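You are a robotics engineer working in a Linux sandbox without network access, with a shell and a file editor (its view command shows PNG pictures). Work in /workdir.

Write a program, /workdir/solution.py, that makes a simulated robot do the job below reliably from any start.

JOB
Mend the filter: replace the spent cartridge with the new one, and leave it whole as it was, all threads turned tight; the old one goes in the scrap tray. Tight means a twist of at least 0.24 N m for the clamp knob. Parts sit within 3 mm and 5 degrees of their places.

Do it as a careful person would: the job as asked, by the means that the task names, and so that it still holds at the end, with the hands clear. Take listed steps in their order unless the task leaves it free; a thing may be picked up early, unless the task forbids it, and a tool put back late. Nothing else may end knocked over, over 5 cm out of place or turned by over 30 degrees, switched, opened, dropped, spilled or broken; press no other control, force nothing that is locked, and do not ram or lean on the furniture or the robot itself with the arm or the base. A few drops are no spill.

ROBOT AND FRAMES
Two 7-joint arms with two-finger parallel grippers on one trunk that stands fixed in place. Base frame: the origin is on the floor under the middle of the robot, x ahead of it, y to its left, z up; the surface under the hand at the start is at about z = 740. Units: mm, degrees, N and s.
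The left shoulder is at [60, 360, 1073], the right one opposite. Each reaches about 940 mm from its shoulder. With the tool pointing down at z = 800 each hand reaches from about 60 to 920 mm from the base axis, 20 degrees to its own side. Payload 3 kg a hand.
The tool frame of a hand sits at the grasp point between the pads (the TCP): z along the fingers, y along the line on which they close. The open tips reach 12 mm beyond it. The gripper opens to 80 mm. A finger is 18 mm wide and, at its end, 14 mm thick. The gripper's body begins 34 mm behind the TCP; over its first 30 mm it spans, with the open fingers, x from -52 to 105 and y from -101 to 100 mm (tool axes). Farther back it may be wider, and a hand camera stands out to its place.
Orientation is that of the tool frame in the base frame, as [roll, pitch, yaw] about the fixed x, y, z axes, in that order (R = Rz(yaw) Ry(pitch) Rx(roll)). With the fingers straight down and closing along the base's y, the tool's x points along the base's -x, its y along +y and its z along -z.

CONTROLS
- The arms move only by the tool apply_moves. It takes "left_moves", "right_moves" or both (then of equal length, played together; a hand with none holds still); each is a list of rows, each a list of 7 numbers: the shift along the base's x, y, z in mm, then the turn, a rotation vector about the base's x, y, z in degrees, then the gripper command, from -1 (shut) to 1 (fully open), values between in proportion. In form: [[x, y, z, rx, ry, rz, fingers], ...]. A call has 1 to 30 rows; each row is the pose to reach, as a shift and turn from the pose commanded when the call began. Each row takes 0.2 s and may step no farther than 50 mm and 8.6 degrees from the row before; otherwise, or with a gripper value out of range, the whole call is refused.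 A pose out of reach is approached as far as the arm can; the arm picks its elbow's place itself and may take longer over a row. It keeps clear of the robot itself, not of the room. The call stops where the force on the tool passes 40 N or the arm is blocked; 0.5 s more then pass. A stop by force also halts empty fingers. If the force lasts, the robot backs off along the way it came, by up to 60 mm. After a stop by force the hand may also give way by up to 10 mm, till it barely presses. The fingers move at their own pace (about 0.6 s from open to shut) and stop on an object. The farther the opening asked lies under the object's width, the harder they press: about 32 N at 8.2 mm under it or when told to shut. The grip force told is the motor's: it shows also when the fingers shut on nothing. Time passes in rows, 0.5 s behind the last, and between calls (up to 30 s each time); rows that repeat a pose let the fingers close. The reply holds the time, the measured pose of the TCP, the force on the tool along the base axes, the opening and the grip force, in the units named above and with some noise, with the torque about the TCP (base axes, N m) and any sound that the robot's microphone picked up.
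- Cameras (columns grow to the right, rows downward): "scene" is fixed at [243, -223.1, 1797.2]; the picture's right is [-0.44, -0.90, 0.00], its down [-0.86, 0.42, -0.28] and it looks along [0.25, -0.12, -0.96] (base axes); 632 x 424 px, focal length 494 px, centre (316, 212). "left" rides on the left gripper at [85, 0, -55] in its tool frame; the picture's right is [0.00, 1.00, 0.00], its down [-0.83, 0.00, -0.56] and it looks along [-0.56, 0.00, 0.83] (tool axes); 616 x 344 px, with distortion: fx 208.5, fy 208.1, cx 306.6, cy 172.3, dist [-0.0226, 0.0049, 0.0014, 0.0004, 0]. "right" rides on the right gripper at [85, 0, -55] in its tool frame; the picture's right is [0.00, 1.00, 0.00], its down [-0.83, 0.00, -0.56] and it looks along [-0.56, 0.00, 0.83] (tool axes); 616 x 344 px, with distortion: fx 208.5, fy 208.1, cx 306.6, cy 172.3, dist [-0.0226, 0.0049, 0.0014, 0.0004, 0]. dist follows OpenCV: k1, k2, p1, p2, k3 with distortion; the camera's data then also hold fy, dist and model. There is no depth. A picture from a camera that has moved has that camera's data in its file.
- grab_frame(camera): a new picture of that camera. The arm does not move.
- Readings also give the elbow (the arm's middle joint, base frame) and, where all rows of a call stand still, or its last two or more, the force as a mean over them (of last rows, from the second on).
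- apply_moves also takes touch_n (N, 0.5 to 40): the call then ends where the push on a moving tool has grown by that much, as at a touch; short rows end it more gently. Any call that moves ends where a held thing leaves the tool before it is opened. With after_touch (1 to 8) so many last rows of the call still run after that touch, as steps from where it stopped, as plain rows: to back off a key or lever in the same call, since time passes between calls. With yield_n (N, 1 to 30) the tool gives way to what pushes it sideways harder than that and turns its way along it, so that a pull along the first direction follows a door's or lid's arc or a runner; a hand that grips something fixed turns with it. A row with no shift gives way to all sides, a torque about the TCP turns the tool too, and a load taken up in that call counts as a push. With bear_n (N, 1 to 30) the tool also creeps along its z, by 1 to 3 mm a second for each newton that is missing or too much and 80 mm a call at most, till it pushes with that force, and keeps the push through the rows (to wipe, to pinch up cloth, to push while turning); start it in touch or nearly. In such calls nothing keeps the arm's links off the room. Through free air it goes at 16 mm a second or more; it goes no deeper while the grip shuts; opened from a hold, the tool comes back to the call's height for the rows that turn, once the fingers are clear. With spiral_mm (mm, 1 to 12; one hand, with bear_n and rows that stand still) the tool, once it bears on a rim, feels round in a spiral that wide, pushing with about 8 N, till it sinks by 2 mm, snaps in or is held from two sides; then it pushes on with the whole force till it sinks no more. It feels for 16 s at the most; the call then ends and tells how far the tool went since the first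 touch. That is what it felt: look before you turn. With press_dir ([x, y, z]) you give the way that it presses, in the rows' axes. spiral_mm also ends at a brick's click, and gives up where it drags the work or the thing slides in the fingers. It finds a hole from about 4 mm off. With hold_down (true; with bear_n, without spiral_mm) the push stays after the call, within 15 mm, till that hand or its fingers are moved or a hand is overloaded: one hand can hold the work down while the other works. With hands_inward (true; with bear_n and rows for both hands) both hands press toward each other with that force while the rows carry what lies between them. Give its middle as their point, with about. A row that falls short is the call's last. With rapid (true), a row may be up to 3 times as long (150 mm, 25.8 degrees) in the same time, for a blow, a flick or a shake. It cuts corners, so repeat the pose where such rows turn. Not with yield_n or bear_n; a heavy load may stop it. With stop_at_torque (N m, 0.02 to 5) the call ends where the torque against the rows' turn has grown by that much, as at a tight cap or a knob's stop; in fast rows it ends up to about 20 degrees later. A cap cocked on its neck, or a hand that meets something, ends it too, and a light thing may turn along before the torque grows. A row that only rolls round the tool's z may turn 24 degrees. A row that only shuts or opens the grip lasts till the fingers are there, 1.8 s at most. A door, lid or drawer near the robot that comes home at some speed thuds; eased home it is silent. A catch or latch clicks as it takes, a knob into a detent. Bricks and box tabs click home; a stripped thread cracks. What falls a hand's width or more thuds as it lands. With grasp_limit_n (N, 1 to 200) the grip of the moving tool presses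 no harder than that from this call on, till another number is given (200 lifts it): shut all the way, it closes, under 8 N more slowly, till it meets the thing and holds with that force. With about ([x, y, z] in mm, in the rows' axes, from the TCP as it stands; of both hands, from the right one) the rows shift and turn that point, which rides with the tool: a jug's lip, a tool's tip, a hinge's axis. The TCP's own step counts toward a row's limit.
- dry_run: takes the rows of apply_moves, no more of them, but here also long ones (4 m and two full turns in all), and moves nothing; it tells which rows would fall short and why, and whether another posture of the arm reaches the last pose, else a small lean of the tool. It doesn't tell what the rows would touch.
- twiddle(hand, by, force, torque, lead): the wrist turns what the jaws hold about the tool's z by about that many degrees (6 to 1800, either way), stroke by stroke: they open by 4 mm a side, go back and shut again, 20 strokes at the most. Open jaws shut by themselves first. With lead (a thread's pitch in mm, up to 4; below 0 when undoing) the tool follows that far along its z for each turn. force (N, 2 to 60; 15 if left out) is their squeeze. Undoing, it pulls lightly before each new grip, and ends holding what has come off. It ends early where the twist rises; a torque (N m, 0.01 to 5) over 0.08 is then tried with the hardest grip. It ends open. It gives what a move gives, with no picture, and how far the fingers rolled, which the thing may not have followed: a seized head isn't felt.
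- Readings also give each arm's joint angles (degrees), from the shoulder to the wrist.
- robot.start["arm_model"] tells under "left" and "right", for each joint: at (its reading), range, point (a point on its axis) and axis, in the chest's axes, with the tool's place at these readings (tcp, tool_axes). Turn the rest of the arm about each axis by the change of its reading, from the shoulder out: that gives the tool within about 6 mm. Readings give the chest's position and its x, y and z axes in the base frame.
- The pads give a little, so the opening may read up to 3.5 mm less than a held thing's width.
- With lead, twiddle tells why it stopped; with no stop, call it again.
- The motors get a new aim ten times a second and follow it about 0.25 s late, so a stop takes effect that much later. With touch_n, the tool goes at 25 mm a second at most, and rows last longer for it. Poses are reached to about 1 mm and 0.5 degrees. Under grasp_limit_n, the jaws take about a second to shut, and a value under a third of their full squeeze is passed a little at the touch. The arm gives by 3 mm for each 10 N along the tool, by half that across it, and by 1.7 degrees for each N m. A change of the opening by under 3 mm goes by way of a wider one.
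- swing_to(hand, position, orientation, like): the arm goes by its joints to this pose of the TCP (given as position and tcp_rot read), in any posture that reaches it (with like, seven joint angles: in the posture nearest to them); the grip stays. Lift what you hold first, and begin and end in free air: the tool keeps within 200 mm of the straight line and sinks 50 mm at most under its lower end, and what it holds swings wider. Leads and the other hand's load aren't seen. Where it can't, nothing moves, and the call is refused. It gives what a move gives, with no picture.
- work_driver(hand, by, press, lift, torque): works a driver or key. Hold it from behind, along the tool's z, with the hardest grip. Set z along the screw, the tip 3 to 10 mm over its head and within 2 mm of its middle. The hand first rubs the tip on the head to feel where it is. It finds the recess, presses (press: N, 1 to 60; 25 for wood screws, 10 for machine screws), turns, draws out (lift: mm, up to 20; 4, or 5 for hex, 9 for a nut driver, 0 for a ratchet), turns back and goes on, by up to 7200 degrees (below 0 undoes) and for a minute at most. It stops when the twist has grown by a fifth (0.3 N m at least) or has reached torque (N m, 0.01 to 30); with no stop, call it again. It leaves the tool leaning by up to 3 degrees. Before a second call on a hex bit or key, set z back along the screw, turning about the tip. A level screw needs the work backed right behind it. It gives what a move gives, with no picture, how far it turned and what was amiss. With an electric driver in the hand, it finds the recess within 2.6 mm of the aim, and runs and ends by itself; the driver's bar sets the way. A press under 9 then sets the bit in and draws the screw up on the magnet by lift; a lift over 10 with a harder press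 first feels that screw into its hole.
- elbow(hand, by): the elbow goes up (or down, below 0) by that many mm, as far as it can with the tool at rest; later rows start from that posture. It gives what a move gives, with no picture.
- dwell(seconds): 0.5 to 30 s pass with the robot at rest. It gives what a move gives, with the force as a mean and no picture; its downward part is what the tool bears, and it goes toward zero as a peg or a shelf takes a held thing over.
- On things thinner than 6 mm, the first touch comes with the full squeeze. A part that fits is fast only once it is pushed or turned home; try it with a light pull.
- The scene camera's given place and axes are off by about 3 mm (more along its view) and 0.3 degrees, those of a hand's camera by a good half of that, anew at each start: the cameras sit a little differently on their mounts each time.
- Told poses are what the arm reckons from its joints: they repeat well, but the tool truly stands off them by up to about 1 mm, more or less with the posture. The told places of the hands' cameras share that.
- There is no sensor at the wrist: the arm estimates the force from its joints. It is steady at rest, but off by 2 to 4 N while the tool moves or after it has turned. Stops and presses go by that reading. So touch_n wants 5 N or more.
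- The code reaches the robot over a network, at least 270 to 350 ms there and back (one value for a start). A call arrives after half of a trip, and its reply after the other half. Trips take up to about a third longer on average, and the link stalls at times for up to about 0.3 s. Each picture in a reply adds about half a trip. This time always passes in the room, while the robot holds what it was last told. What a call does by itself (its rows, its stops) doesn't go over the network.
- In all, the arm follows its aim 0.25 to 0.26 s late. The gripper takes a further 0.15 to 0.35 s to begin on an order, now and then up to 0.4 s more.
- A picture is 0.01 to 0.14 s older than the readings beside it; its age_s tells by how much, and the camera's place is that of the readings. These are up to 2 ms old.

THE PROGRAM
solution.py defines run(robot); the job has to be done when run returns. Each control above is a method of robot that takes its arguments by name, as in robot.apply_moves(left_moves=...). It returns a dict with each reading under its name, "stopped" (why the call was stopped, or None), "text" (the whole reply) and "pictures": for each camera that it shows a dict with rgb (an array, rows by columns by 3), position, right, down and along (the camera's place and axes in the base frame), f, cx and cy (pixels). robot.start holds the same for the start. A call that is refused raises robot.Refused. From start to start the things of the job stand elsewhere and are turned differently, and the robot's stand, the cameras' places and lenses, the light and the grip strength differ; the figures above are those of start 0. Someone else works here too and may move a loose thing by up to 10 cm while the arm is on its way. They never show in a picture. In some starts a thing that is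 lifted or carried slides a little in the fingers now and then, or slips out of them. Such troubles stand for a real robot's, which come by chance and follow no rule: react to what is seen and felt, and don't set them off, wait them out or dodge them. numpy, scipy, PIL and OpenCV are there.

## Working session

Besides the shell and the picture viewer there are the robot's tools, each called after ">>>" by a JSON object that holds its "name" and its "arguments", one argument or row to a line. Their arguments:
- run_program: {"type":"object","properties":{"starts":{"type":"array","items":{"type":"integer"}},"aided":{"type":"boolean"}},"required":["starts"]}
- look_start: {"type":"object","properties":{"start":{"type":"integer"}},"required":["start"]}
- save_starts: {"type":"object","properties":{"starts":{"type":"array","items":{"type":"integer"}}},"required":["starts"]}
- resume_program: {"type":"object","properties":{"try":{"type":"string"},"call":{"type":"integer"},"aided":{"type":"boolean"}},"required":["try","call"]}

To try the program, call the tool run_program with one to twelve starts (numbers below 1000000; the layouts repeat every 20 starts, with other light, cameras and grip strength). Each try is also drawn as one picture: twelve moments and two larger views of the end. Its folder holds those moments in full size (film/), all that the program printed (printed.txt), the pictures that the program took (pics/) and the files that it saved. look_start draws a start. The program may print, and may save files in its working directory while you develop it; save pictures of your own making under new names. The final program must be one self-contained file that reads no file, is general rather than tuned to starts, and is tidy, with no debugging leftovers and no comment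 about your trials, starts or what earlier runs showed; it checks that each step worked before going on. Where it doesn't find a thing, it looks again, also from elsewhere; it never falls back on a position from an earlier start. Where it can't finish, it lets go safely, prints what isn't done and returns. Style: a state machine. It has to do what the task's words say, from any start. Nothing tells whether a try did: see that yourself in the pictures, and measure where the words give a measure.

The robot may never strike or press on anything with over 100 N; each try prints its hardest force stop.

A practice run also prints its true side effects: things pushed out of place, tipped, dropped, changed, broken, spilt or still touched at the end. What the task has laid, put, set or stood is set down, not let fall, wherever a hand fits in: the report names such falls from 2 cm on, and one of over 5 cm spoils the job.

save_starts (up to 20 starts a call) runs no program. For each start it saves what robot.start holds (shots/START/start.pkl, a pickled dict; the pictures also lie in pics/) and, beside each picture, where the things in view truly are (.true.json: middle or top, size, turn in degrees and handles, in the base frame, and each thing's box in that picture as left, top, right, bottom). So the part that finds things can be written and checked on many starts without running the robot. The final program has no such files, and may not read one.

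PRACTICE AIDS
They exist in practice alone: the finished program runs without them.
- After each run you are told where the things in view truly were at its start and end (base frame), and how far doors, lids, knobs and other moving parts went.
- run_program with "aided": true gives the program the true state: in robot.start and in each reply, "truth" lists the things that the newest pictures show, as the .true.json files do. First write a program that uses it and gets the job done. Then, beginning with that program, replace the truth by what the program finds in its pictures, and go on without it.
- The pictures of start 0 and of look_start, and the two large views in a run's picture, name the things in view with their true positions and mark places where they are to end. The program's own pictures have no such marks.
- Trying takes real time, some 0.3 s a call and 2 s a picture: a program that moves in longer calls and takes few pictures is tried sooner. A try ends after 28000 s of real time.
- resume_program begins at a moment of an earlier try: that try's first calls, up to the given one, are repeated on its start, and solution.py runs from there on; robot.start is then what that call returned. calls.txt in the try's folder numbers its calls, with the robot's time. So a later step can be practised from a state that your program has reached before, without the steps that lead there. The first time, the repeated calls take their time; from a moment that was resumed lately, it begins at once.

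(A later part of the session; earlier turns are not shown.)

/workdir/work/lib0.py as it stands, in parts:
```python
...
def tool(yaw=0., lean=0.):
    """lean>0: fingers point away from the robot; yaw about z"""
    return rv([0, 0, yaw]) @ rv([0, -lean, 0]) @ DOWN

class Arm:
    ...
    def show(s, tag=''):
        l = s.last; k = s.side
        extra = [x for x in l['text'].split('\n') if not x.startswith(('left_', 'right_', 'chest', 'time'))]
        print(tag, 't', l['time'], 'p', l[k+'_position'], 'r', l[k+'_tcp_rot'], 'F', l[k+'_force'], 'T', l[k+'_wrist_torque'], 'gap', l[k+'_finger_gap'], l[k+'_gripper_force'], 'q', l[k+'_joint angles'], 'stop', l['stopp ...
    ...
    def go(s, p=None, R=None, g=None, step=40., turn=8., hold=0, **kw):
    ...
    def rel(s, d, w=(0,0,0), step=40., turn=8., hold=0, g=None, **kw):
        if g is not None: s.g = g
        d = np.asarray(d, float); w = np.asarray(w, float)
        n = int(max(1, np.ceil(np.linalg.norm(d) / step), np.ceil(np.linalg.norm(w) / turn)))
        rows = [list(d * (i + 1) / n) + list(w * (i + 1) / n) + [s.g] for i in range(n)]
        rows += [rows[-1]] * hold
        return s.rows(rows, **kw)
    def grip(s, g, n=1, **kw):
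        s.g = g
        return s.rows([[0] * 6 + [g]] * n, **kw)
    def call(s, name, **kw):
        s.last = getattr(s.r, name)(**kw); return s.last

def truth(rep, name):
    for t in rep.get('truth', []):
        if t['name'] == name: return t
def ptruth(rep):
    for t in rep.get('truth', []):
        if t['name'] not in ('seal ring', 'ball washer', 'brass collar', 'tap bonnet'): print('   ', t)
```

>>> {"name": "run_program", "arguments": {
  "starts": [0],
  "aided": true
}}

```text
start 0: the program ran to its end; ended at 190 s after 15 calls; force stops 0; side effects: filter knob is still touched; picture: runs/002_start0/film.png
truly, at the start (base frame, mm): new cartridge middle [441.0, -262.0, 790.0], turned 59.0 degrees; filter housing middle [540.0, -335.0, 837.0], turned -90.0 degrees; clamp knob middle [540.0, -335.0, 916.0], turned -90.0 degrees; scrap tray top [484.0, -460.0, 744.0], turned 63.0 degrees; seal ring middle [480.0, -36.0, 744.0], turned 90.0 degrees; ball washer middle [415.0, -36.0, 745.0], turned 90.0 degrees; brass collar middle [545.0, -36.0, 746.0], turned 90.0 degrees; tap bonnet middle [610.0, -36.0, 755.0], turned 90.0 degrees; seal ring middle [480.0, 22.0, 744.0], turned 90.0 degrees; ball washer middle [415.0, 22.0, 745.0], turned 90.0 degrees; brass collar middle [545.0, 22.0, 746.0], turned 90.0 degrees; tap bonnet middle [610.0, 22.0, 755.0], turned 90.0 degrees; seal ring middle [480.0, 80.0, 744.0], turned 90.0 degrees; ball washer middle [415.0, 80.0, 745.0], turned 90.0 degrees; brass collar middle [545.0, 80.0, 746.0], turned 90.0 degrees; tap bonnet middle [610.0, 80.0, 755.0], turned 90.0 degrees
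truly, at the end (base frame, mm): new cartridge middle [441.0, -262.0, 790.0], turned 59.0 degrees; filter housing middle [540.0, -335.0, 837.0], turned -90.0 degrees; clamp knob middle [540.0, -335.0, 928.0], turned -89.0 degrees; scrap tray top [484.0, -460.0, 744.0], turned 63.0 degrees; scrap tray middle [484.0, -460.0, 757.0], turned -117.0 degrees; water filter leaflet middle [773.0, -481.0, 873.0], turned -95.0 degrees; brass collar middle [545.0, -36.0, 746.0], turned 90.0 degrees; tap bonnet middle [610.0, -36.0, 755.0], turned 90.0 degrees; seal ring middle [480.0, -36.0, 744.0], turned 90.0 degrees; ball washer middle [415.0, -36.0, 745.0], turned 90.0 degrees; brass collar middle [545.0, 22.0, 746.0], turned 90.0 degrees; tap bonnet middle [610.0, 22.0, 755.0], turned 90.0 degrees; seal ring middle [480.0, 22.0, 744.0], turned 90.0 degrees; drip tray middle [434.0, 243.0, 752.0], turned -93.0 degrees; drip grille middle [702.0, -3.0, 751.0], turned -90.0 degrees; ball washer middle [415.0, 22.0, 745.0], turned 90.0 degrees
'] []
{'stopped': 'it has come off its thread and is still held', 'time': 188.4, 'fingers rolled': -720.0, 'strokes': 5, 'truth': [{'name': 'new cartridge', 'centre': [441.0, -262.0, 790.0], 'size': [46.0, 46.0, 100.0], 'yaw': 59.0, 'tilt': 0, 'foot_top_z': [740.0, 840.0]}, {'name': 'filter housing', 'centre': [540.0, -335.0, 837.0], 'size': [60.0, 58.0, 135.0], 'yaw': -90.0, 'tilt': 0, 'foot_top_z': [770.0, 905.0]}, {'name': 'clamp knob', 'centre': [540.0, -335.0, 928.0], 'size': [36.0, 34.0, 22.0], 'yaw': -89.0, 'tilt': 0, 'foot_top_z': [917.0, 939.0]}, {'name': 'scrap tray', 'top': [484.0, -460.0, 744.0], 'size': [92.0, 142.0], 'yaw': 63.0}, {'name': 'scrap tray', 'centre': [484.0, -460.0, 757.0], 'size': [100.0, 150.0, 35.0], 'yaw': -117.0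, 'tilt': 0, 'foot_top_z': [740.0, 775.0]}, {'name': 'water filter leaflet', 'centre': [773.0, -481.0, 873.0], 'size': [420.0, 193.0, 265.0], 'yaw': -95.0, 'tilt': 0, 'foot_top_z': [740.0, 1005.0]}, {'name': 'brass collar', 'centre': [545.0, -36.0, 746.0], 'size': [19.0, 18.0, 12.0], 'yaw': 90.0, 'tilt': 0, 'foot_top_z': [740.0, 752.0]}, {'name': 'tap bonnet', 'centre': [610.0, -36.0, 755.0], 'size': [30.0, 30.0, 30.0], 'yaw': 90.0, 'tilt': 0, 'foot_top_z': [740.0, 769.0]}, {'name': 'seal ring', 'centre': [480.0, -36.0, 744.0], 'size': [19.0, 18.0, 8.0], 'yaw': 90.0, 'tilt': 0, 'foot_top_z': [740.0, 748.0]}, {'name': 'ball washer', 'centre': [415.0, -36.0, 745.0], 'size': [19.0, 18.0, 10.0], 'yaw': 90.0, 'tilt': 0, 'foot_top_z': [740.0, 750.0]}, {'name': 'brass collar', 'centre': [545.0, 22.0, 746.0], 'size': [19.0, 18.0, 12.0], 'yaw': 90.0, 'tilt': 0, 'foot_top_z': [740.0, 752.0]}, {'name': 'tap bonnet', 'centre': [610.0, 22.0, 755.0], 'size': [30.0, 30.0, 30.0], 'yaw': 90.0, 'tilt': 0, 'foot_top_z': [740.0, 769.0]}, {'name': 'seal ring', 'centre': [480.0, 22.0, 744.0], 'size': [19.0, 18.0, 8.0], 'yaw': 90.0, 'tilt': 0, 'foot_top_z': [740.0, 748.0]}, {'name': 'drip tray', 'centre': [434.0, 243.0, 752.0], 'size': [216.0, 90.0, 24.0], 'yaw': -93.0, 'tilt': 0, 'foot_top_z': [740.0, 764.0]}, {'name': 'drip grille', 'centre': [702.0, -3.0, 751.0], 'size': [207.0, 81.0, 22.0], 'yaw': -90.0, 'tilt': 0, 'foot_top_z': [740.0, 762.0]}, {'name': 'ball washer', 'centre': [415.0, 22.0, 745.0], 'size': [19.0, 18.0, 10.0], 'yaw': 90.0, 'tilt': 0, 'foot_top_z': [740.0, 750.0]}], 'pictures': {}}
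{'name': 'clamp knob', 'centre': [540.0, -335.0, 928.0], 'size': [36.0, 34.0, 22.0], 'yaw': -89.0, 'tilt': 0, 'foot_top_z': [917.0, 939.0]}
```

```bash
cd /workdir; ls -R runs/002_start0 | head -80; cut -c1-520 runs/002_start0/printed.txt; cat runs/002_start0/calls.txt | cut -c1-200
```

```text
runs/002_start0:
calls.txt
film
film.png
pics
printed.txt
solution.py

runs/002_start0/film:
00_0s.png
01_6s.png
02_6s.png
03_11s.png
04_66s.png
05_66s.png
06_128s.png
07_128s.png
08_188s.png
09_189s.png
10_189s.png
11_190s.png

runs/002_start0/pics:
000_left.json
000_left.png
000_right.json
000_right.png
000_scene.json
000_scene.png
004_right.json
004_right.png
006_right.json
006_right.png
008_right.json
008_right.png
013_right.json
013_right.png
016_right.json
016_right.png
019_right.json
019_right.png
020_scene.json
020_scene.png
['Refused', 'start']
    {'name': 'new cartridge', 'centre': [441.0, -262.0, 790.0], 'size': [46.0, 46.0, 100.0], 'yaw': 59.0, 'tilt': 0, 'foot_top_z': [740.0, 840.0]}
    {'name': 'filter housing', 'centre': [540.0, -335.0, 837.0], 'size': [60.0, 58.0, 135.0], 'yaw': -90.0, 'tilt': 0, 'foot_top_z': [770.0, 905.0]}
    {'name': 'clamp knob', 'centre': [540.0, -335.0, 916.0], 'size': [36.0, 34.0, 22.0], 'yaw': -90.0, 'tilt': 0, 'foot_top_z': [905.0, 927.0]}
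    {'name': 'scrap tray', 'top': [484.0, -460.0, 744.0], 'size': [92.0, 142.0], 'yaw': 63.0}
left away t 2.9 p [399.7, 300.4, 1149.6] r [-179.8, 0.0, -180.0] F [-0.9, 0.2, -0.3] T [0.16, -0.06, 0.1] gap 80.0 0.1 q [24.1, -40.1, -11.3, 143.2, -7.3, 76.4, 17.1] stop None ["left joints allow a turn about the tool's z of: [280.0, -170.0]"] []
above t 5.9 p [539.3, -336.2, 1050.3] r [-180.0, 0.0, -179.9] F [-0.7, 1.1, -0.8] T [-0.09, -0.16, -0.06] gap 80.0 0.0 q [-1.0, -10.2, 3.7, 133.4, 0.8, 56.8, 2.1] stop None ["right joints allow a turn about the tool's z of: [120.0, -210.0]"] []
dict_keys(['stopped', 'text', 'taken', 'truth', 'pictures']) taken
    {'name': 'new cartridge', 'centre': [441.0, -262.0, 790.0], 'size': [46.0, 46.0, 100.0], 'yaw': 59.0, 'tilt': 0, 'foot_top_z': [740.0, 840.0]}
    {'name': 'filter housing', 'centre': [540.0, -335.0, 837.0], 'size': [60.0, 58.0, 135.0], 'yaw': -90.0, 'tilt': 0, 'foot_top_z': [770.0, 905.0]}
    {'name': 'clamp knob', 'centre': [540.0, -335.0, 916.0], 'size': [36.0, 34.0, 22.0], 'yaw': -90.0, 'tilt': 0, 'foot_top_z': [905.0, 927.0]}
    {'name': 'scrap tray', 'top': [484.0, -460.0, 744.0], 'size': [92.0, 142.0], 'yaw': 63.0}
    {'name': 'scrap tray', 'centre': [484.0, -460.0, 757.0], 'size': [100.0, 150.0, 35.0], 'yaw': -117.0, 'tilt': 0, 'foot_top_z': [740.0, 775.0]}
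    {'name': 'water filter leaflet', 'centre': [773.0, -481.0, 873.0], 'size': [420.0, 193.0, 265.0], 'yaw': -95.0, 'tilt': 0, 'foot_top_z': [740.0, 1005.0]}
    {'name': 'drip tray', 'centre': [434.0, 243.0, 752.0], 'size': [216.0, 90.0, 24.0], 'yaw': -93.0, 'tilt': 0, 'foot_top_z': [740.0, 764.0]}
above t 8.6 p [540.0, -334.2, 960.6] r [-180.0, 0.0, -179.9] F [-1.2, 0.2, 0.0] T [0.05, -0.11, 0.02] gap 80.0 0.0 q [-0.9, -2.2, 4.0, 139.1, 0.2, 43.1, 2.8] stop None ["right joints allow a turn about the tool's z of: [110.0, -210.0]"] []
at t 10.6 p [540.2, -334.9, 920.4] r [-180.0, 0.0, 179.6] F [-1.0, 0.3, -0.3] T [-0.13, -0.06, 0.03] gap 56.0 0.0 q [-0.9, 2.6, 3.9, 140.6, -0.3, 36.8, 3.6] stop None ["right joints allow a turn about the tool's z of: [110.0, -210.0]"] []
grip t 13.2 p [540.3, -334.4, 920.4] r [-180.0, 0.0, 179.7] F [-1.3, 0.4, -0.7] T [-0.04, -0.19, -0.02] gap 35.4 31.9 q [-0.9, 2.6, 3.9, 140.6, -0.3, 36.8, 3.6] stop None ["right joints allow a turn about the tool's z of: [110.0, -210.0]"] []
tw t 65.8 p [539.3, -334.2, 923.2] r [179.9, 0.3, -0.4] F [2.4, -3.4, -0.2] T [-0.07, -0.31, -0.24] gap 54.2 0.0 q [-3.7, 2.2, 6.8, 140.4, -0.6, 37.7, -176.0] stop None ['fingers rolled: -720.0', 'strokes: 5'] []
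{'stopped': None, 'time': 65.8, 'fingers rolled': -720.0, 'strokes': 5, 'truth': [{'name': 'new cartridge', 'centre': [441.0, -262.0, 790.0], 'size': [46.0, 46.0, 100.0], 'yaw': 59.0, 'tilt': 0, 'foot_top_z': [740.0, 840.0]}, {'name': 'filter housing', 'centre': [540.0, -335.0, 837.0], 'size': [60.0, 58.0, 135.0], 'yaw': -90.0, 'tilt': 0, 'foot_top_z': [770.0, 905.0]}, {'name': 'clamp knob', 'centre': [540.0, -335.0, 918.0], 'size': [36.0, 34.0, 22.0], 'yaw': -90.0, 'tilt': 0, 'foot_top_z': [907.0, 929.0]}, {'name'
{'name': 'clamp knob', 'centre': [540.0, -335.0, 918.0], 'size': [36.0, 34.0, 22.0], 'yaw': -90.0, 'tilt': 0, 'foot_top_z': [907.0, 929.0]}
tw t 128.3 p [540.4, -334.3, 925.9] r [-179.9, -0.6, -0.2] F [2.2, -3.3, 0.0] T [-0.07, -0.4, -0.28] gap 54.2 0.1 q [-2.4, 1.7, 5.5, 140.8, -0.2, 36.9, -176.6] stop None ['fingers rolled: -720.0', 'strokes: 5'] []
{'stopped': None, 'time': 128.3, 'fingers rolled': -720.0, 'strokes': 5, 'truth': [{'name': 'new cartridge', 'centre': [441.0, -262.0, 790.0], 'size': [46.0, 46.0, 100.0], 'yaw': 59.0, 'tilt': 0, 'foot_top_z': [740.0, 840.0]}, {'name': 'filter housing', 'centre': [540.0, -335.0, 837.0], 'size': [60.0, 58.0, 135.0], 'yaw': -90.0, 'tilt': 0, 'foot_top_z': [770.0, 905.0]}, {'name': 'clamp knob', 'centre': [540.0, -335.0, 921.0], 'size': [36.0, 34.0, 22.0], 'yaw': -89.0, 'tilt': 0, 'foot_top_z': [910.0, 932.0]}, {'name
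{'name': 'clamp knob', 'centre': [540.0, -335.0, 921.0], 'size': [36.0, 34.0, 22.0], 'yaw': -89.0, 'tilt': 0, 'foot_top_z': [910.0, 932.0]}
tw t 188.4 p [539.7, -334.4, 933.4] r [-179.6, -0.4, -0.3] F [2.7, -3.8, -0.7] T [-0.06, -0.43, -0.22] gap 35.4 32.2 q [-1.3, 0.7, 4.3, 140.6, 0.6, 38.4, -177.2] stop it has come off its thread and is still held ['fingers rolled: -720.0', 'strokes: 5', 'stopped: it has come off its thread and is still held'] []
{'stopped': 'it has come off its thread and is still held', 'time': 188.4, 'fingers rolled': -720.0, 'strokes': 5, 'truth': [{'name': 'new cartridge', 'centre': [441.0, -262.0, 790.0], 'size': [46.0, 46.0, 100.0], 'yaw': 59.0, 'tilt': 0, 'foot_top_z': [740.0, 840.0]}, {'name': 'filter housing', 'centre': [540.0, -335.0, 837.0], 'size': [60.0, 58.0, 135.0], 'yaw': -90.0, 'tilt': 0, 'foot_top_z': [770.0, 905.0]}, {'name': 'clamp knob', 'centre': [540.0, -335.0, 928.0], 'size': [36.0, 34.0, 22.0], 'yaw': -89.0, 'tilt'
{'name': 'clamp knob', 'centre': [540.0, -335.0, 928.0], 'size': [36.0, 34.0, 22.0], 'yaw': -89.0, 'tilt': 0, 'foot_top_z': [917.0, 939.0]}
1 2.9 s apply_moves
2 5.9 s apply_moves
3 6.2 s grab_frame
4 8.6 s apply_moves
5 8.9 s grab_frame
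6 10.6 s apply_moves
7 10.9 s grab_frame
8 13.2 s apply_moves
9 65.8 s twiddle
10 66.1 s grab_frame
11 128.3 s twiddle
12 128.6 s grab_frame
13 188.4 s twiddle
14 188.8 s grab_frame
15 189.2 s grab_frame
```

View /workdir/runs/002_start0/film.png

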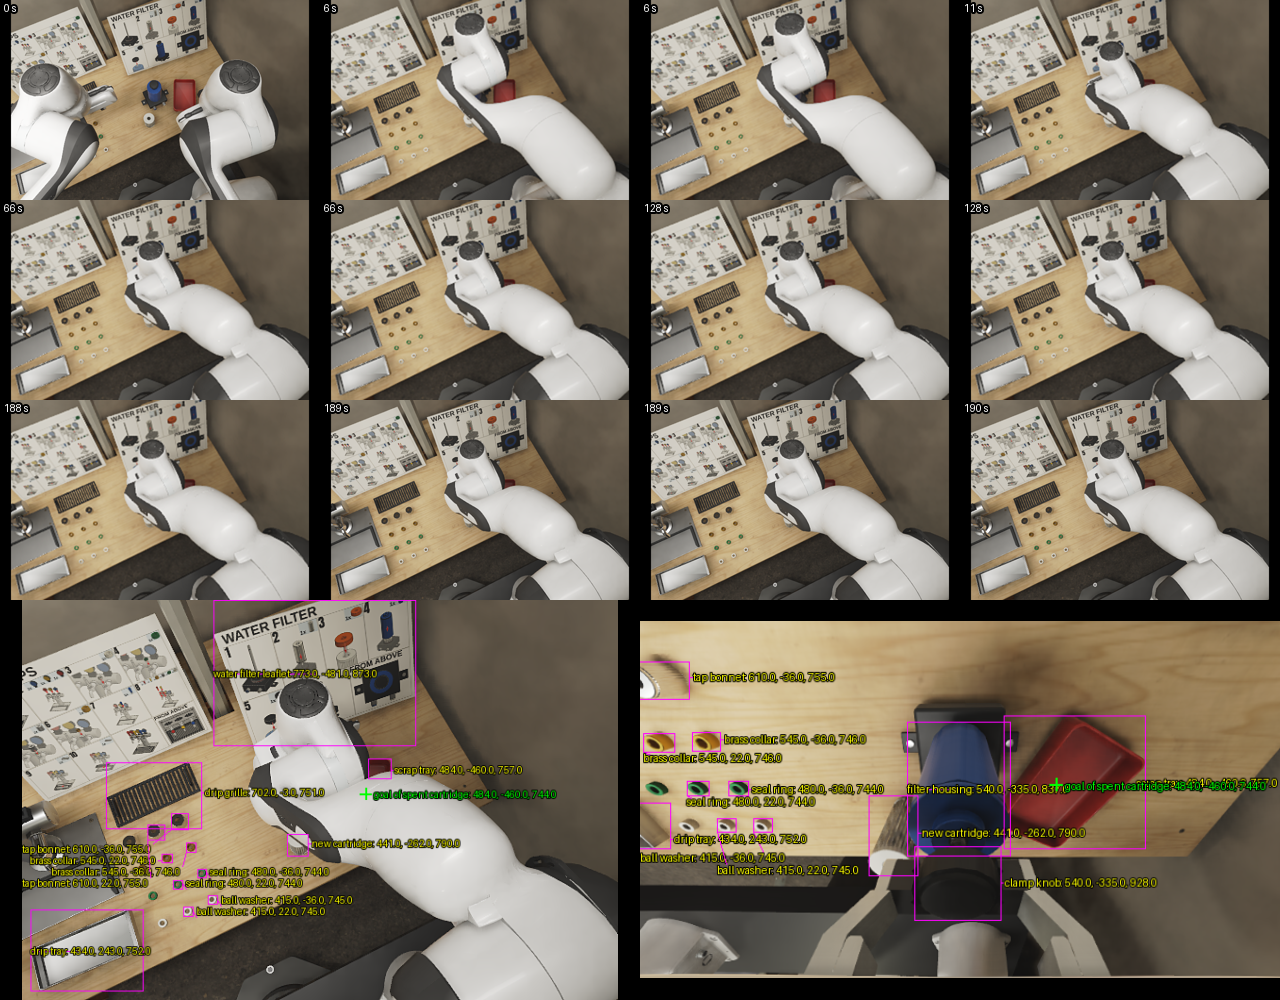

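```bash
cd /workdir; cat > work/mont.py <<'EOF'
import sys
from PIL import Image
# usage: mont.py out scale cols files... (file may be path:l,t,r,b)
out, sc, cols = sys.argv[1], float(sys.argv[2]), int(sys.argv[3])
ims=[]
for f in sys.argv[4:]:
    if ':' in f:
        f,b=f.split(':'); im=Image.open(f).convert('RGB').crop(tuple(map(int,b.split(','))))
    else: im=Image.open(f).convert('RGB')
    ims.append(im.resize((int(im.width*sc),int(im.height*sc)),Image.BICUBIC))
w=max(i.width for i in ims);h=max(i.height for i in ims)
W=Image.new('RGB',(w*cols,h*((len(ims)+cols-1)//cols)))
for i,im in enumerate(ims): W.paste(im,((i%cols)*w,(i//cols)*h))
W.save(out)
EOF
P=runs/002_start0/pics; python3 work/mont.py work/m.png 1.4 2 $P/004_right.png $P/006_right.png $P/008_right.png $P/019_right.png
```

```text
(no output)
```

View /workdir/work/m.png

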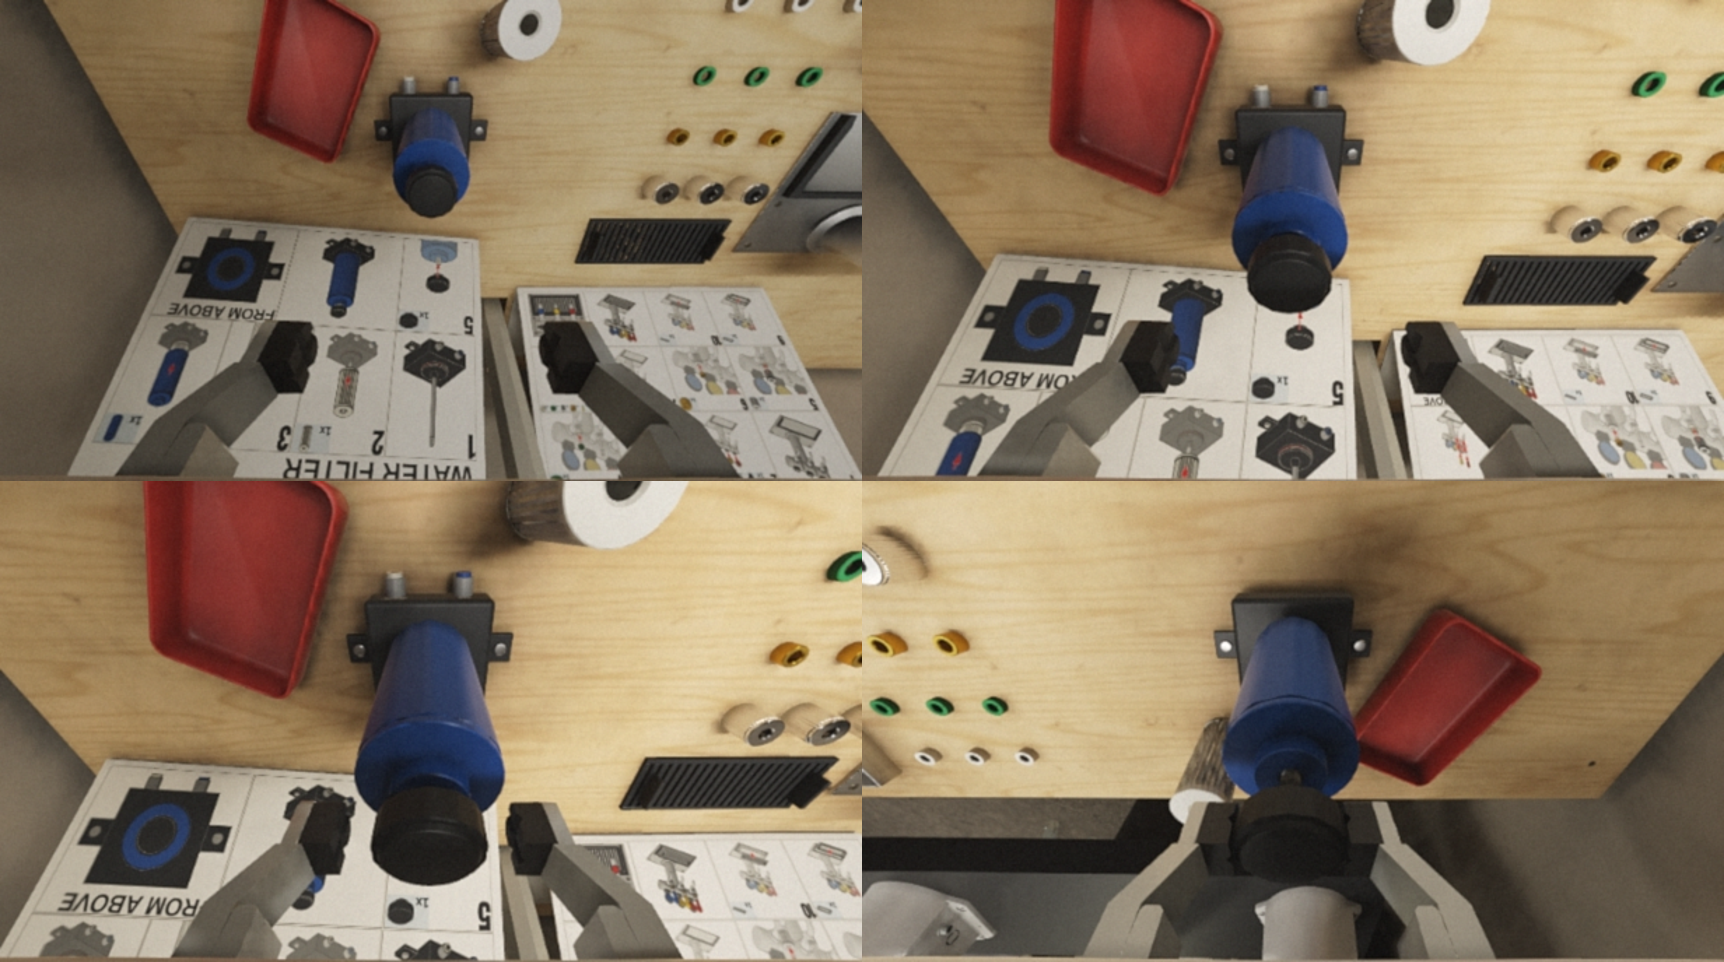

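```bash
cd /workdir; cat > work/e2.py <<'EOF'
def run(robot):
    print(robot.start.keys())
    robot.start = robot.dwell(seconds=0.5)
    a = Arm(robot, 'right'); l = Arm(robot, 'left')
    k = np.array([540., -335, 0])
    def pic(c='right', *names):
        f = robot.grab_frame(camera=c)
        for n in names: print('     ', truth(f, n))
        return f
    a.rel([0, 0, 40]); a.show('up')
    pic('right', 'clamp knob')
    a.rel([0,0,0],[0,0,-180]); a.show('back')
    pic('right', 'clamp knob')
    a.go([640, -200, 975], tool())
    a.go([640, -200, 775], tool())
    a.rel([0, 0, -30], step=2, touch_n=6); a.show('down')
    pic('right', 'clamp knob')
    a.grip(0.5); a.rel([0,0,60]); pic('right', 'clamp knob')
    a.go([640, -200, 975], tool(), g=1)
    a.go([540, -335, 975], tool()); pic()
    a.go([540, -335, 925], tool()); pic()
    a.go([540, -335, 888], tool(), step=5, touch_n=8); a.show('at housing'); pic()
    a.grip(-1); a.show('grip'); pic('right', 'filter housing')
    a.rel([0, 0, 20], step=4); a.show('lift'); pic('right', 'filter housing')
    a.rel([0, 0, 150], step=10); a.show('lift'); ptruth(pic())
    a.go([520, -150, 1058]); ptruth(pic())
    a.go([520, -150, 875]); 
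    a.rel([0, 0, -30], step=2, touch_n=6); a.show('down')
    a.grip(1); a.rel([0,0,120]); ptruth(pic())
    a.go([540, -335, 975], tool()); pic()
    a.go([540, -335, 930], tool()); pic()
    a.go([500, -335, 975], tool(0, 30)); pic()
    a.go([500, -335, 1100], tool(0, 0));
    a.go([400, -600, 1150], tool(0, 0)); ptruth(pic('scene'))
EOF
cat work/lib0.py work/e2.py > solution.py
```

```text
(no output)
```

>>> {"name": "resume_program", "arguments": {
  "try": "002_start0",
  "call": 13,
  "aided": true
}}

```text
start 0: the program ran to its end; ended at 247 s after 41 calls; force stops 0; side effects: none; picture: runs/003_start0/film.png
truly, at the start (base frame, mm): new cartridge middle [441.0, -262.0, 790.0], turned 59.0 degrees; filter housing middle [540.0, -335.0, 837.0], turned -90.0 degrees; clamp knob middle [540.0, -335.0, 916.0], turned -90.0 degrees; scrap tray top [484.0, -460.0, 744.0], turned 63.0 degrees; seal ring middle [480.0, -36.0, 744.0], turned 90.0 degrees; ball washer middle [415.0, -36.0, 745.0], turned 90.0 degrees; brass collar middle [545.0, -36.0, 746.0], turned 90.0 degrees; tap bonnet middle [610.0, -36.0, 755.0], turned 90.0 degrees; seal ring middle [480.0, 22.0, 744.0], turned 90.0 degrees; ball washer middle [415.0, 22.0, 745.0], turned 90.0 degrees; brass collar middle [545.0, 22.0, 746.0], turned 90.0 degrees; tap bonnet middle [610.0, 22.0, 755.0], turned 90.0 degrees; seal ring middle [480.0, 80.0, 744.0], turned 90.0 degrees; ball washer middle [415.0, 80.0, 745.0], turned 90.0 degrees; brass collar middle [545.0, 80.0, 746.0], turned 90.0 degrees; tap bonnet middle [610.0, 80.0, 755.0], turned 90.0 degrees
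truly, at the end (base frame, mm): new cartridge middle [441.0, -262.0, 790.0], turned 59.0 degrees; pressure disc middle [540.0, -335.0, 884.0], turned -90.0 degrees; filter housing middle [521.0, -151.0, 807.0], turned -90.0 degrees; clamp knob middle [640.0, -202.0, 751.0], turned 91.0 degrees; spent cartridge middle [540.0, -335.0, 828.0], turned -90.0 degrees; scrap tray top [484.0, -460.0, 744.0], turned 63.0 degrees; drip tray middle [434.0, 243.0, 752.0], turned -93.0 degrees; scrap tray middle [484.0, -460.0, 757.0], turned -117.0 degrees
 stop stopped in row 12 (right hand): the force on the tool changed by as much as was asked; the commanded pose now lies on the row's line, as far along as the tool got ["right joints allow a turn about the tool's z of: [90.0, -270.0]", "stopped in row 12 (right hand): the force on the tool changed by as much as was asked; the commanded pose now lies on the row's line, as far along as the tool got"] []
    {'name': 'new cartridge', 'centre': [441.0, -262.0, 790.0], 'size': [46.0, 46.0, 100.0], 'yaw': 59.0, 'tilt': 0, 'foot_top_z': [740.0, 840.0]}
    {'name': 'pressure disc', 'centre': [540.0, -335.0, 884.0], 'size': [40.0, 38.0, 12.0], 'yaw': -90.0, 'tilt': 0, 'foot_top_z': [878.0, 890.0]}
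    {'name': 'filter housing', 'centre': [521.0, -151.0, 807.0], 'size': [60.0, 58.0, 135.0], 'yaw': -90.0, 'tilt': 0, 'foot_top_z': [740.0, 875.0]}
    {'name': 'clamp knob', 'centre': [640.0, -202.0, 751.0], 'size': [36.0, 34.0, 22.0], 'yaw': 91.0, 'tilt': 0, 'foot_top_z': [740.0, 762.0]}
    {'name': 'spent cartridge', 'centre': [540.0, -335.0, 828.0], 'size': [46.0, 46.0, 100.0], 'yaw': -90.0, 'tilt': 0, 'foot_top_z': [778.0, 878.0]}
    {'name': 'scrap tray', 'top': [484.0, -460.0, 744.0], 'size': [92.0, 142.0], 'yaw': 63.0}
    {'name': 'drip grille', 'centre': [702.0, -3.0, 751.0], 'size': [207.0, 81.0, 22.0], 'yaw': -90.0, 'tilt': 0, 'foot_top_z': [740.0, 762.0]}
    {'name': 'new cartridge', 'centre': [441.0, -262.0, 790.0], 'size': [46.0, 46.0, 100.0], 'yaw': 59.0, 'tilt': 0, 'foot_top_z': [740.0, 840.0]}
    {'name': 'pressure disc', 'centre': [540.0, -335.0, 884.0], 'size': [40.0, 38.0, 12.0], 'yaw': -90.0, 'tilt': 0, 'foot_top_z': [878.0, 890.0]}
    {'name': 'filter housing', 'centre': [521.0, -151.0, 807.0], 'size': [60.0, 58.0, 135.0], 'yaw': -90.0, 'tilt': 0, 'foot_top_z': [740.0, 875.0]}
    {'name': 'clamp knob', 'centre': [640.0, -202.0, 751.0], 'size': [36.0, 34.0, 22.0], 'yaw': 91.0, 'tilt': 0, 'foot_top_z': [740.0, 762.0]}
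    {'name': 'spent cartridge', 'centre': [540.0, -335.0, 828.0], 'size': [46.0, 46.0, 100.0], 'yaw': -90.0, 'tilt': 0, 'foot_top_z': [778.0, 878.0]}
    {'name': 'scrap tray', 'top': [484.0, -460.0, 744.0], 'size': [92.0, 142.0], 'yaw': 63.0}
    {'name': 'drip tray', 'centre': [434.0, 243.0, 752.0], 'size': [216.0, 90.0, 24.0], 'yaw': -93.0, 'tilt': 0, 'foot_top_z': [740.0, 764.0]}
    {'name': 'scrap tray', 'centre': [484.0, -460.0, 757.0], 'size': [100.0, 150.0, 35.0], 'yaw': -117.0, 'tilt': 0, 'foot_top_z': [740.0, 775.0]}
```

```bash
cd /workdir; grep -v "^    {" runs/003_start0/printed.txt | cut -c1-260;  ls runs/003_start0/pics/*.png
```

```text
dict_keys(['stopped', 'text', 'time', 'left_position', 'left_tcp_rot', 'left_force', 'left_wrist_torque', 'left_finger_gap', 'left_gripper_force', 'left_joint angles', 'left_elbow', 'right_position', 'right_tcp_rot', 'right_force', 'right_wrist_torque', 'right
up t 190.8 p [539.4, -334.8, 973.5] r [-179.6, -0.3, -0.3] F [3.0, -3.1, -0.4] T [-0.19, -0.28, -0.25] gap 35.4 32.4 q [-1.3, -3.8, 4.2, 138.9, 1.0, 44.5, -177.5] stop None ["right joints allow a turn about the tool's z of: [290.0, -30.0]"] []
      {'name': 'clamp knob', 'centre': [540.0, -335.0, 969.0], 'size': [36.0, 34.0, 22.0], 'yaw': -89.0, 'tilt': 0, 'foot_top_z': [958.0, 980.0]}
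back t 196.7 p [539.4, -334.9, 973.4] r [-179.5, -0.3, -179.9] F [-0.6, 0.6, -1.9] T [-0.06, -0.26, 0.04] gap 35.4 31.8 q [-6.3, -3.6, 9.4, 138.4, 0.1, 45.4, 3.0] stop None ["right joints allow a turn about the tool's z of: [110.0, -210.0]"] []
      {'name': 'clamp knob', 'centre': [540.0, -335.0, 968.0], 'size': [36.0, 34.0, 22.0], 'yaw': 91.0, 'tilt': 0, 'foot_top_z': [957.0, 979.0]}
down t 204.3 p [640.0, -201.6, 757.0] r [179.8, 0.3, -179.9] F [0.1, 1.5, 0.9] T [-0.16, 0.06, -0.05] gap 35.4 32.0 q [4.5, 39.6, 10.1, 113.5, -13.5, 27.7, 24.2] stop stopped in row 11 (right hand): the force on the tool changed by as much as was asked; the co
      {'name': 'clamp knob', 'centre': [640.0, -202.0, 751.0], 'size': [36.0, 34.0, 22.0], 'yaw': 91.0, 'tilt': 1, 'foot_top_z': [740.0, 762.0]}
      {'name': 'clamp knob', 'centre': [640.0, -202.0, 751.0], 'size': [36.0, 34.0, 22.0], 'yaw': 91.0, 'tilt': 0, 'foot_top_z': [740.0, 762.0]}
at housing t 215.9 p [540.2, -334.8, 887.3] r [180.0, -0.1, -179.8] F [0.1, -0.3, 0.5] T [-0.05, 0.01, 0.04] gap 80.0 0.1 q [-6.7, 7.0, 9.5, 141.1, -2.3, 32.2, 4.4] stop None ["right joints allow a turn about the tool's z of: [110.0, -220.0]"] []
grip t 218.4 p [539.9, -335.3, 887.5] r [-179.9, -0.1, 179.8] F [0.6, 0.8, 0.9] T [-0.11, 0.14, 0.02] gap 59.2 32.1 q [-6.7, 7.0, 9.5, 141.1, -2.2, 32.1, 4.8] stop None ["right joints allow a turn about the tool's z of: [110.0, -220.0]"] []
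      {'name': 'filter housing', 'centre': [540.0, -336.0, 837.0], 'size': [60.0, 58.0, 135.0], 'yaw': -90.0, 'tilt': 0, 'foot_top_z': [770.0, 905.0]}
lift t 220.7 p [539.8, -335.1, 908.3] r [180.0, -0.1, 179.7] F [0.3, -0.7, -1.4] T [0.08, 0.04, 0.01] gap 59.2 32.6 q [-6.7, 4.1, 9.6, 140.9, -1.3, 35.2, 4.1] stop None ["right joints allow a turn about the tool's z of: [110.0, -210.0]"] []
      {'name': 'filter housing', 'centre': [540.0, -336.0, 858.0], 'size': [60.0, 58.0, 135.0], 'yaw': -90.0, 'tilt': 0, 'foot_top_z': [791.0, 925.0]}
lift t 225.0 p [539.4, -335.3, 1057.9] r [-179.9, -0.1, 179.8] F [0.4, -0.8, -1.6] T [-0.03, 0.05, -0.03] gap 59.2 32.0 q [-6.3, -10.7, 8.9, 132.6, 1.9, 58.2, 1.8] stop None ["right joints allow a turn about the tool's z of: [120.0, -210.0]"] []
down t 232.8 p [521.1, -150.6, 857.8] r [180.0, -0.1, 179.8] F [-0.9, 1.1, -0.1] T [-0.06, -0.26, 0.07] gap 59.2 31.7 q [2.5, 15.4, 20.9, 136.0, -10.9, 30.0, 32.4] stop stopped in row 12 (right hand): the force on the tool changed by as much as was asked; the 
runs/003_start0/pics/022_right.png
runs/003_start0/pics/024_right.png
runs/003_start0/pics/029_right.png
runs/003_start0/pics/032_right.png
runs/003_start0/pics/036_right.png
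runs/003_start0/pics/038_right.png
runs/003_start0/pics/040_right.png
runs/003_start0/pics/042_right.png
runs/003_start0/pics/044_right.png
runs/003_start0/pics/047_right.png
runs/003_start0/pics/049_right.png
runs/003_start0/pics/054_right.png
runs/003_start0/pics/057_right.png
runs/003_start0/pics/059_right.png
runs/003_start0/pics/061_right.png
runs/003_start0/pics/064_scene.png
```

```bash
cd /workdir; P=runs/003_start0/pics; python3 work/mont.py work/m.png 1.2 2 $P/038_right.png $P/042_right.png $P/047_right.png $P/054_right.png $P/057_right.png $P/059_right.png $P/061_right.png $P/064_scene.png:0,40,616,384
```

```text
(no output)
```

View /workdir/work/m.png

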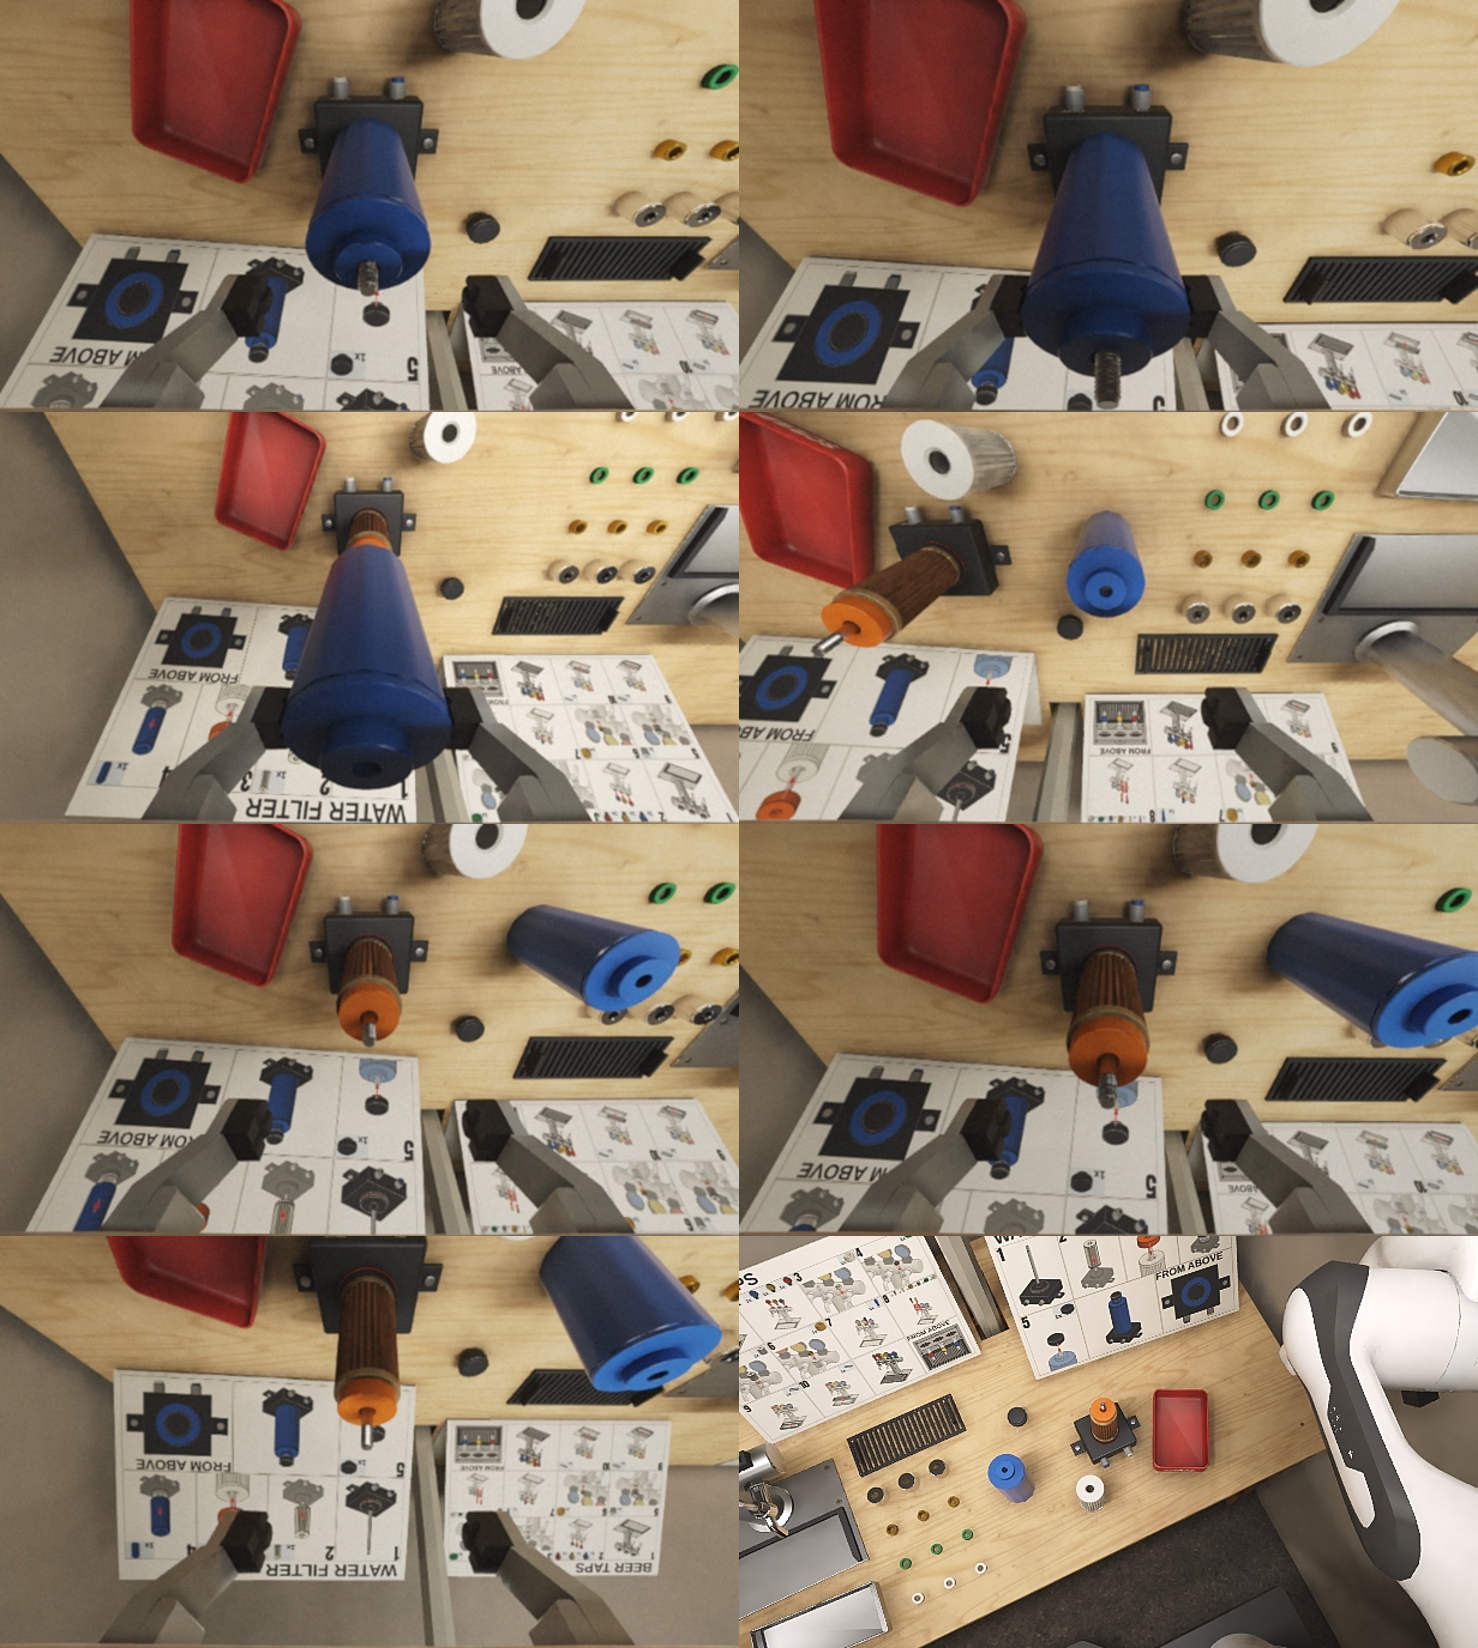

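```bash
cd /workdir; cat runs/003_start0/calls.txt | tail -5; cat > work/e3.py <<'EOF'
def run(robot):
    robot.start = robot.dwell(seconds=0.5)
    a = Arm(robot, 'right'); l = Arm(robot, 'left')
    def pic(c='right', *names):
        f = robot.grab_frame(camera=c)
        for n in names: print('     ', truth(f, n))
        return f
    def exact(p, R, **kw):
        a.go(p, R, **kw); a.go(p, R)
    l.go([500, -60, 1050], tool(-90, 0)); l.show('L')
    l.go([520, -170, 1020], tool(-90, 45)); l.show('L')
    pic('left')
    l.go([500, -60, 1050], tool(-90, 0));l.go([400, 300, 1150], tool(0, 0));
    a.go([540, -335, 1000], tool(), g=-1)
    exact([540, -335, 940], tool())
    a.rel([0, 0, -20], step=1, touch_n=5); a.show('rod top by tips')
    a.call('dwell', seconds=1); a.show('dwell')
    a.rel([0,0,10]); a.grip(0.6)
    exact([540, -335, 895], tool())
    a.rel([0, 0, -25], step=1, touch_n=5); a.show('rod top by palm')
    a.call('dwell', seconds=1); a.show('dwell')
    pic()
    exact([540, -335, 891], tool()); a.show('disc')
    a.grip(-1); a.show('grip'); pic('right', 'pressure disc')
    a.rel([0, 0, 60], step=5); a.show('lift'); pic('right', 'pressure disc', 'spent cartridge')
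    a.go([400, -120, 950], tool(60))
    a.go([400, -120, 770], tool(60))
    a.rel([0, 0, -30], step=2, touch_n=6); a.show('down')
    a.grip(0.5); a.rel([0,0,60]); pic('right', 'pressure disc')
    a.go([400, -120, 950], tool(60))
    a.go([540, -335, 950], tool(), g=0.8); pic()
    exact([540, -335, 895], tool())
    a.rel([0, 0, -25], step=1, touch_n=5); a.show('rod top by palm')
    a.rel([0, 0, 2.5]); a.show('off')
    a.grip(-1); a.show('grip'); pic('right', 'spent cartridge')
    for i in range(3):
        a.rel([0, 0, 4], step=1); a.show('lift')
    pic('right', 'spent cartridge')
    a.rel([0, 0, 150], step=10); a.show('lift'); pic('right', 'spent cartridge')
    a.go([484, -460, 1050], tool()); pic('right', 'spent cartridge')
    a.go([484, -460, 870], tool()); pic('right', 'spent cartridge')
    a.rel([0, 0, -40], step=2, touch_n=6); a.show('down')
    a.grip(1); a.rel([0,0,110]); pic('right', 'spent cartridge')
    a.go([540, -335, 950], tool()); pic()
    a.go([540, -335, 895], tool()); pic()
    a.go([540, -335, 950], tool());
    a.go([500, -335, 975], tool(0, 30)); pic()
    a.go([441, -262, 950], tool()); pic()
EOF
cat work/lib0.py work/e3.py > solution.py
```

```text
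50 241.9 s apply_moves
51 242.2 s grab_frame
52 244.1 s apply_moves
53 246.6 s apply_moves
54 246.9 s grab_frame
```

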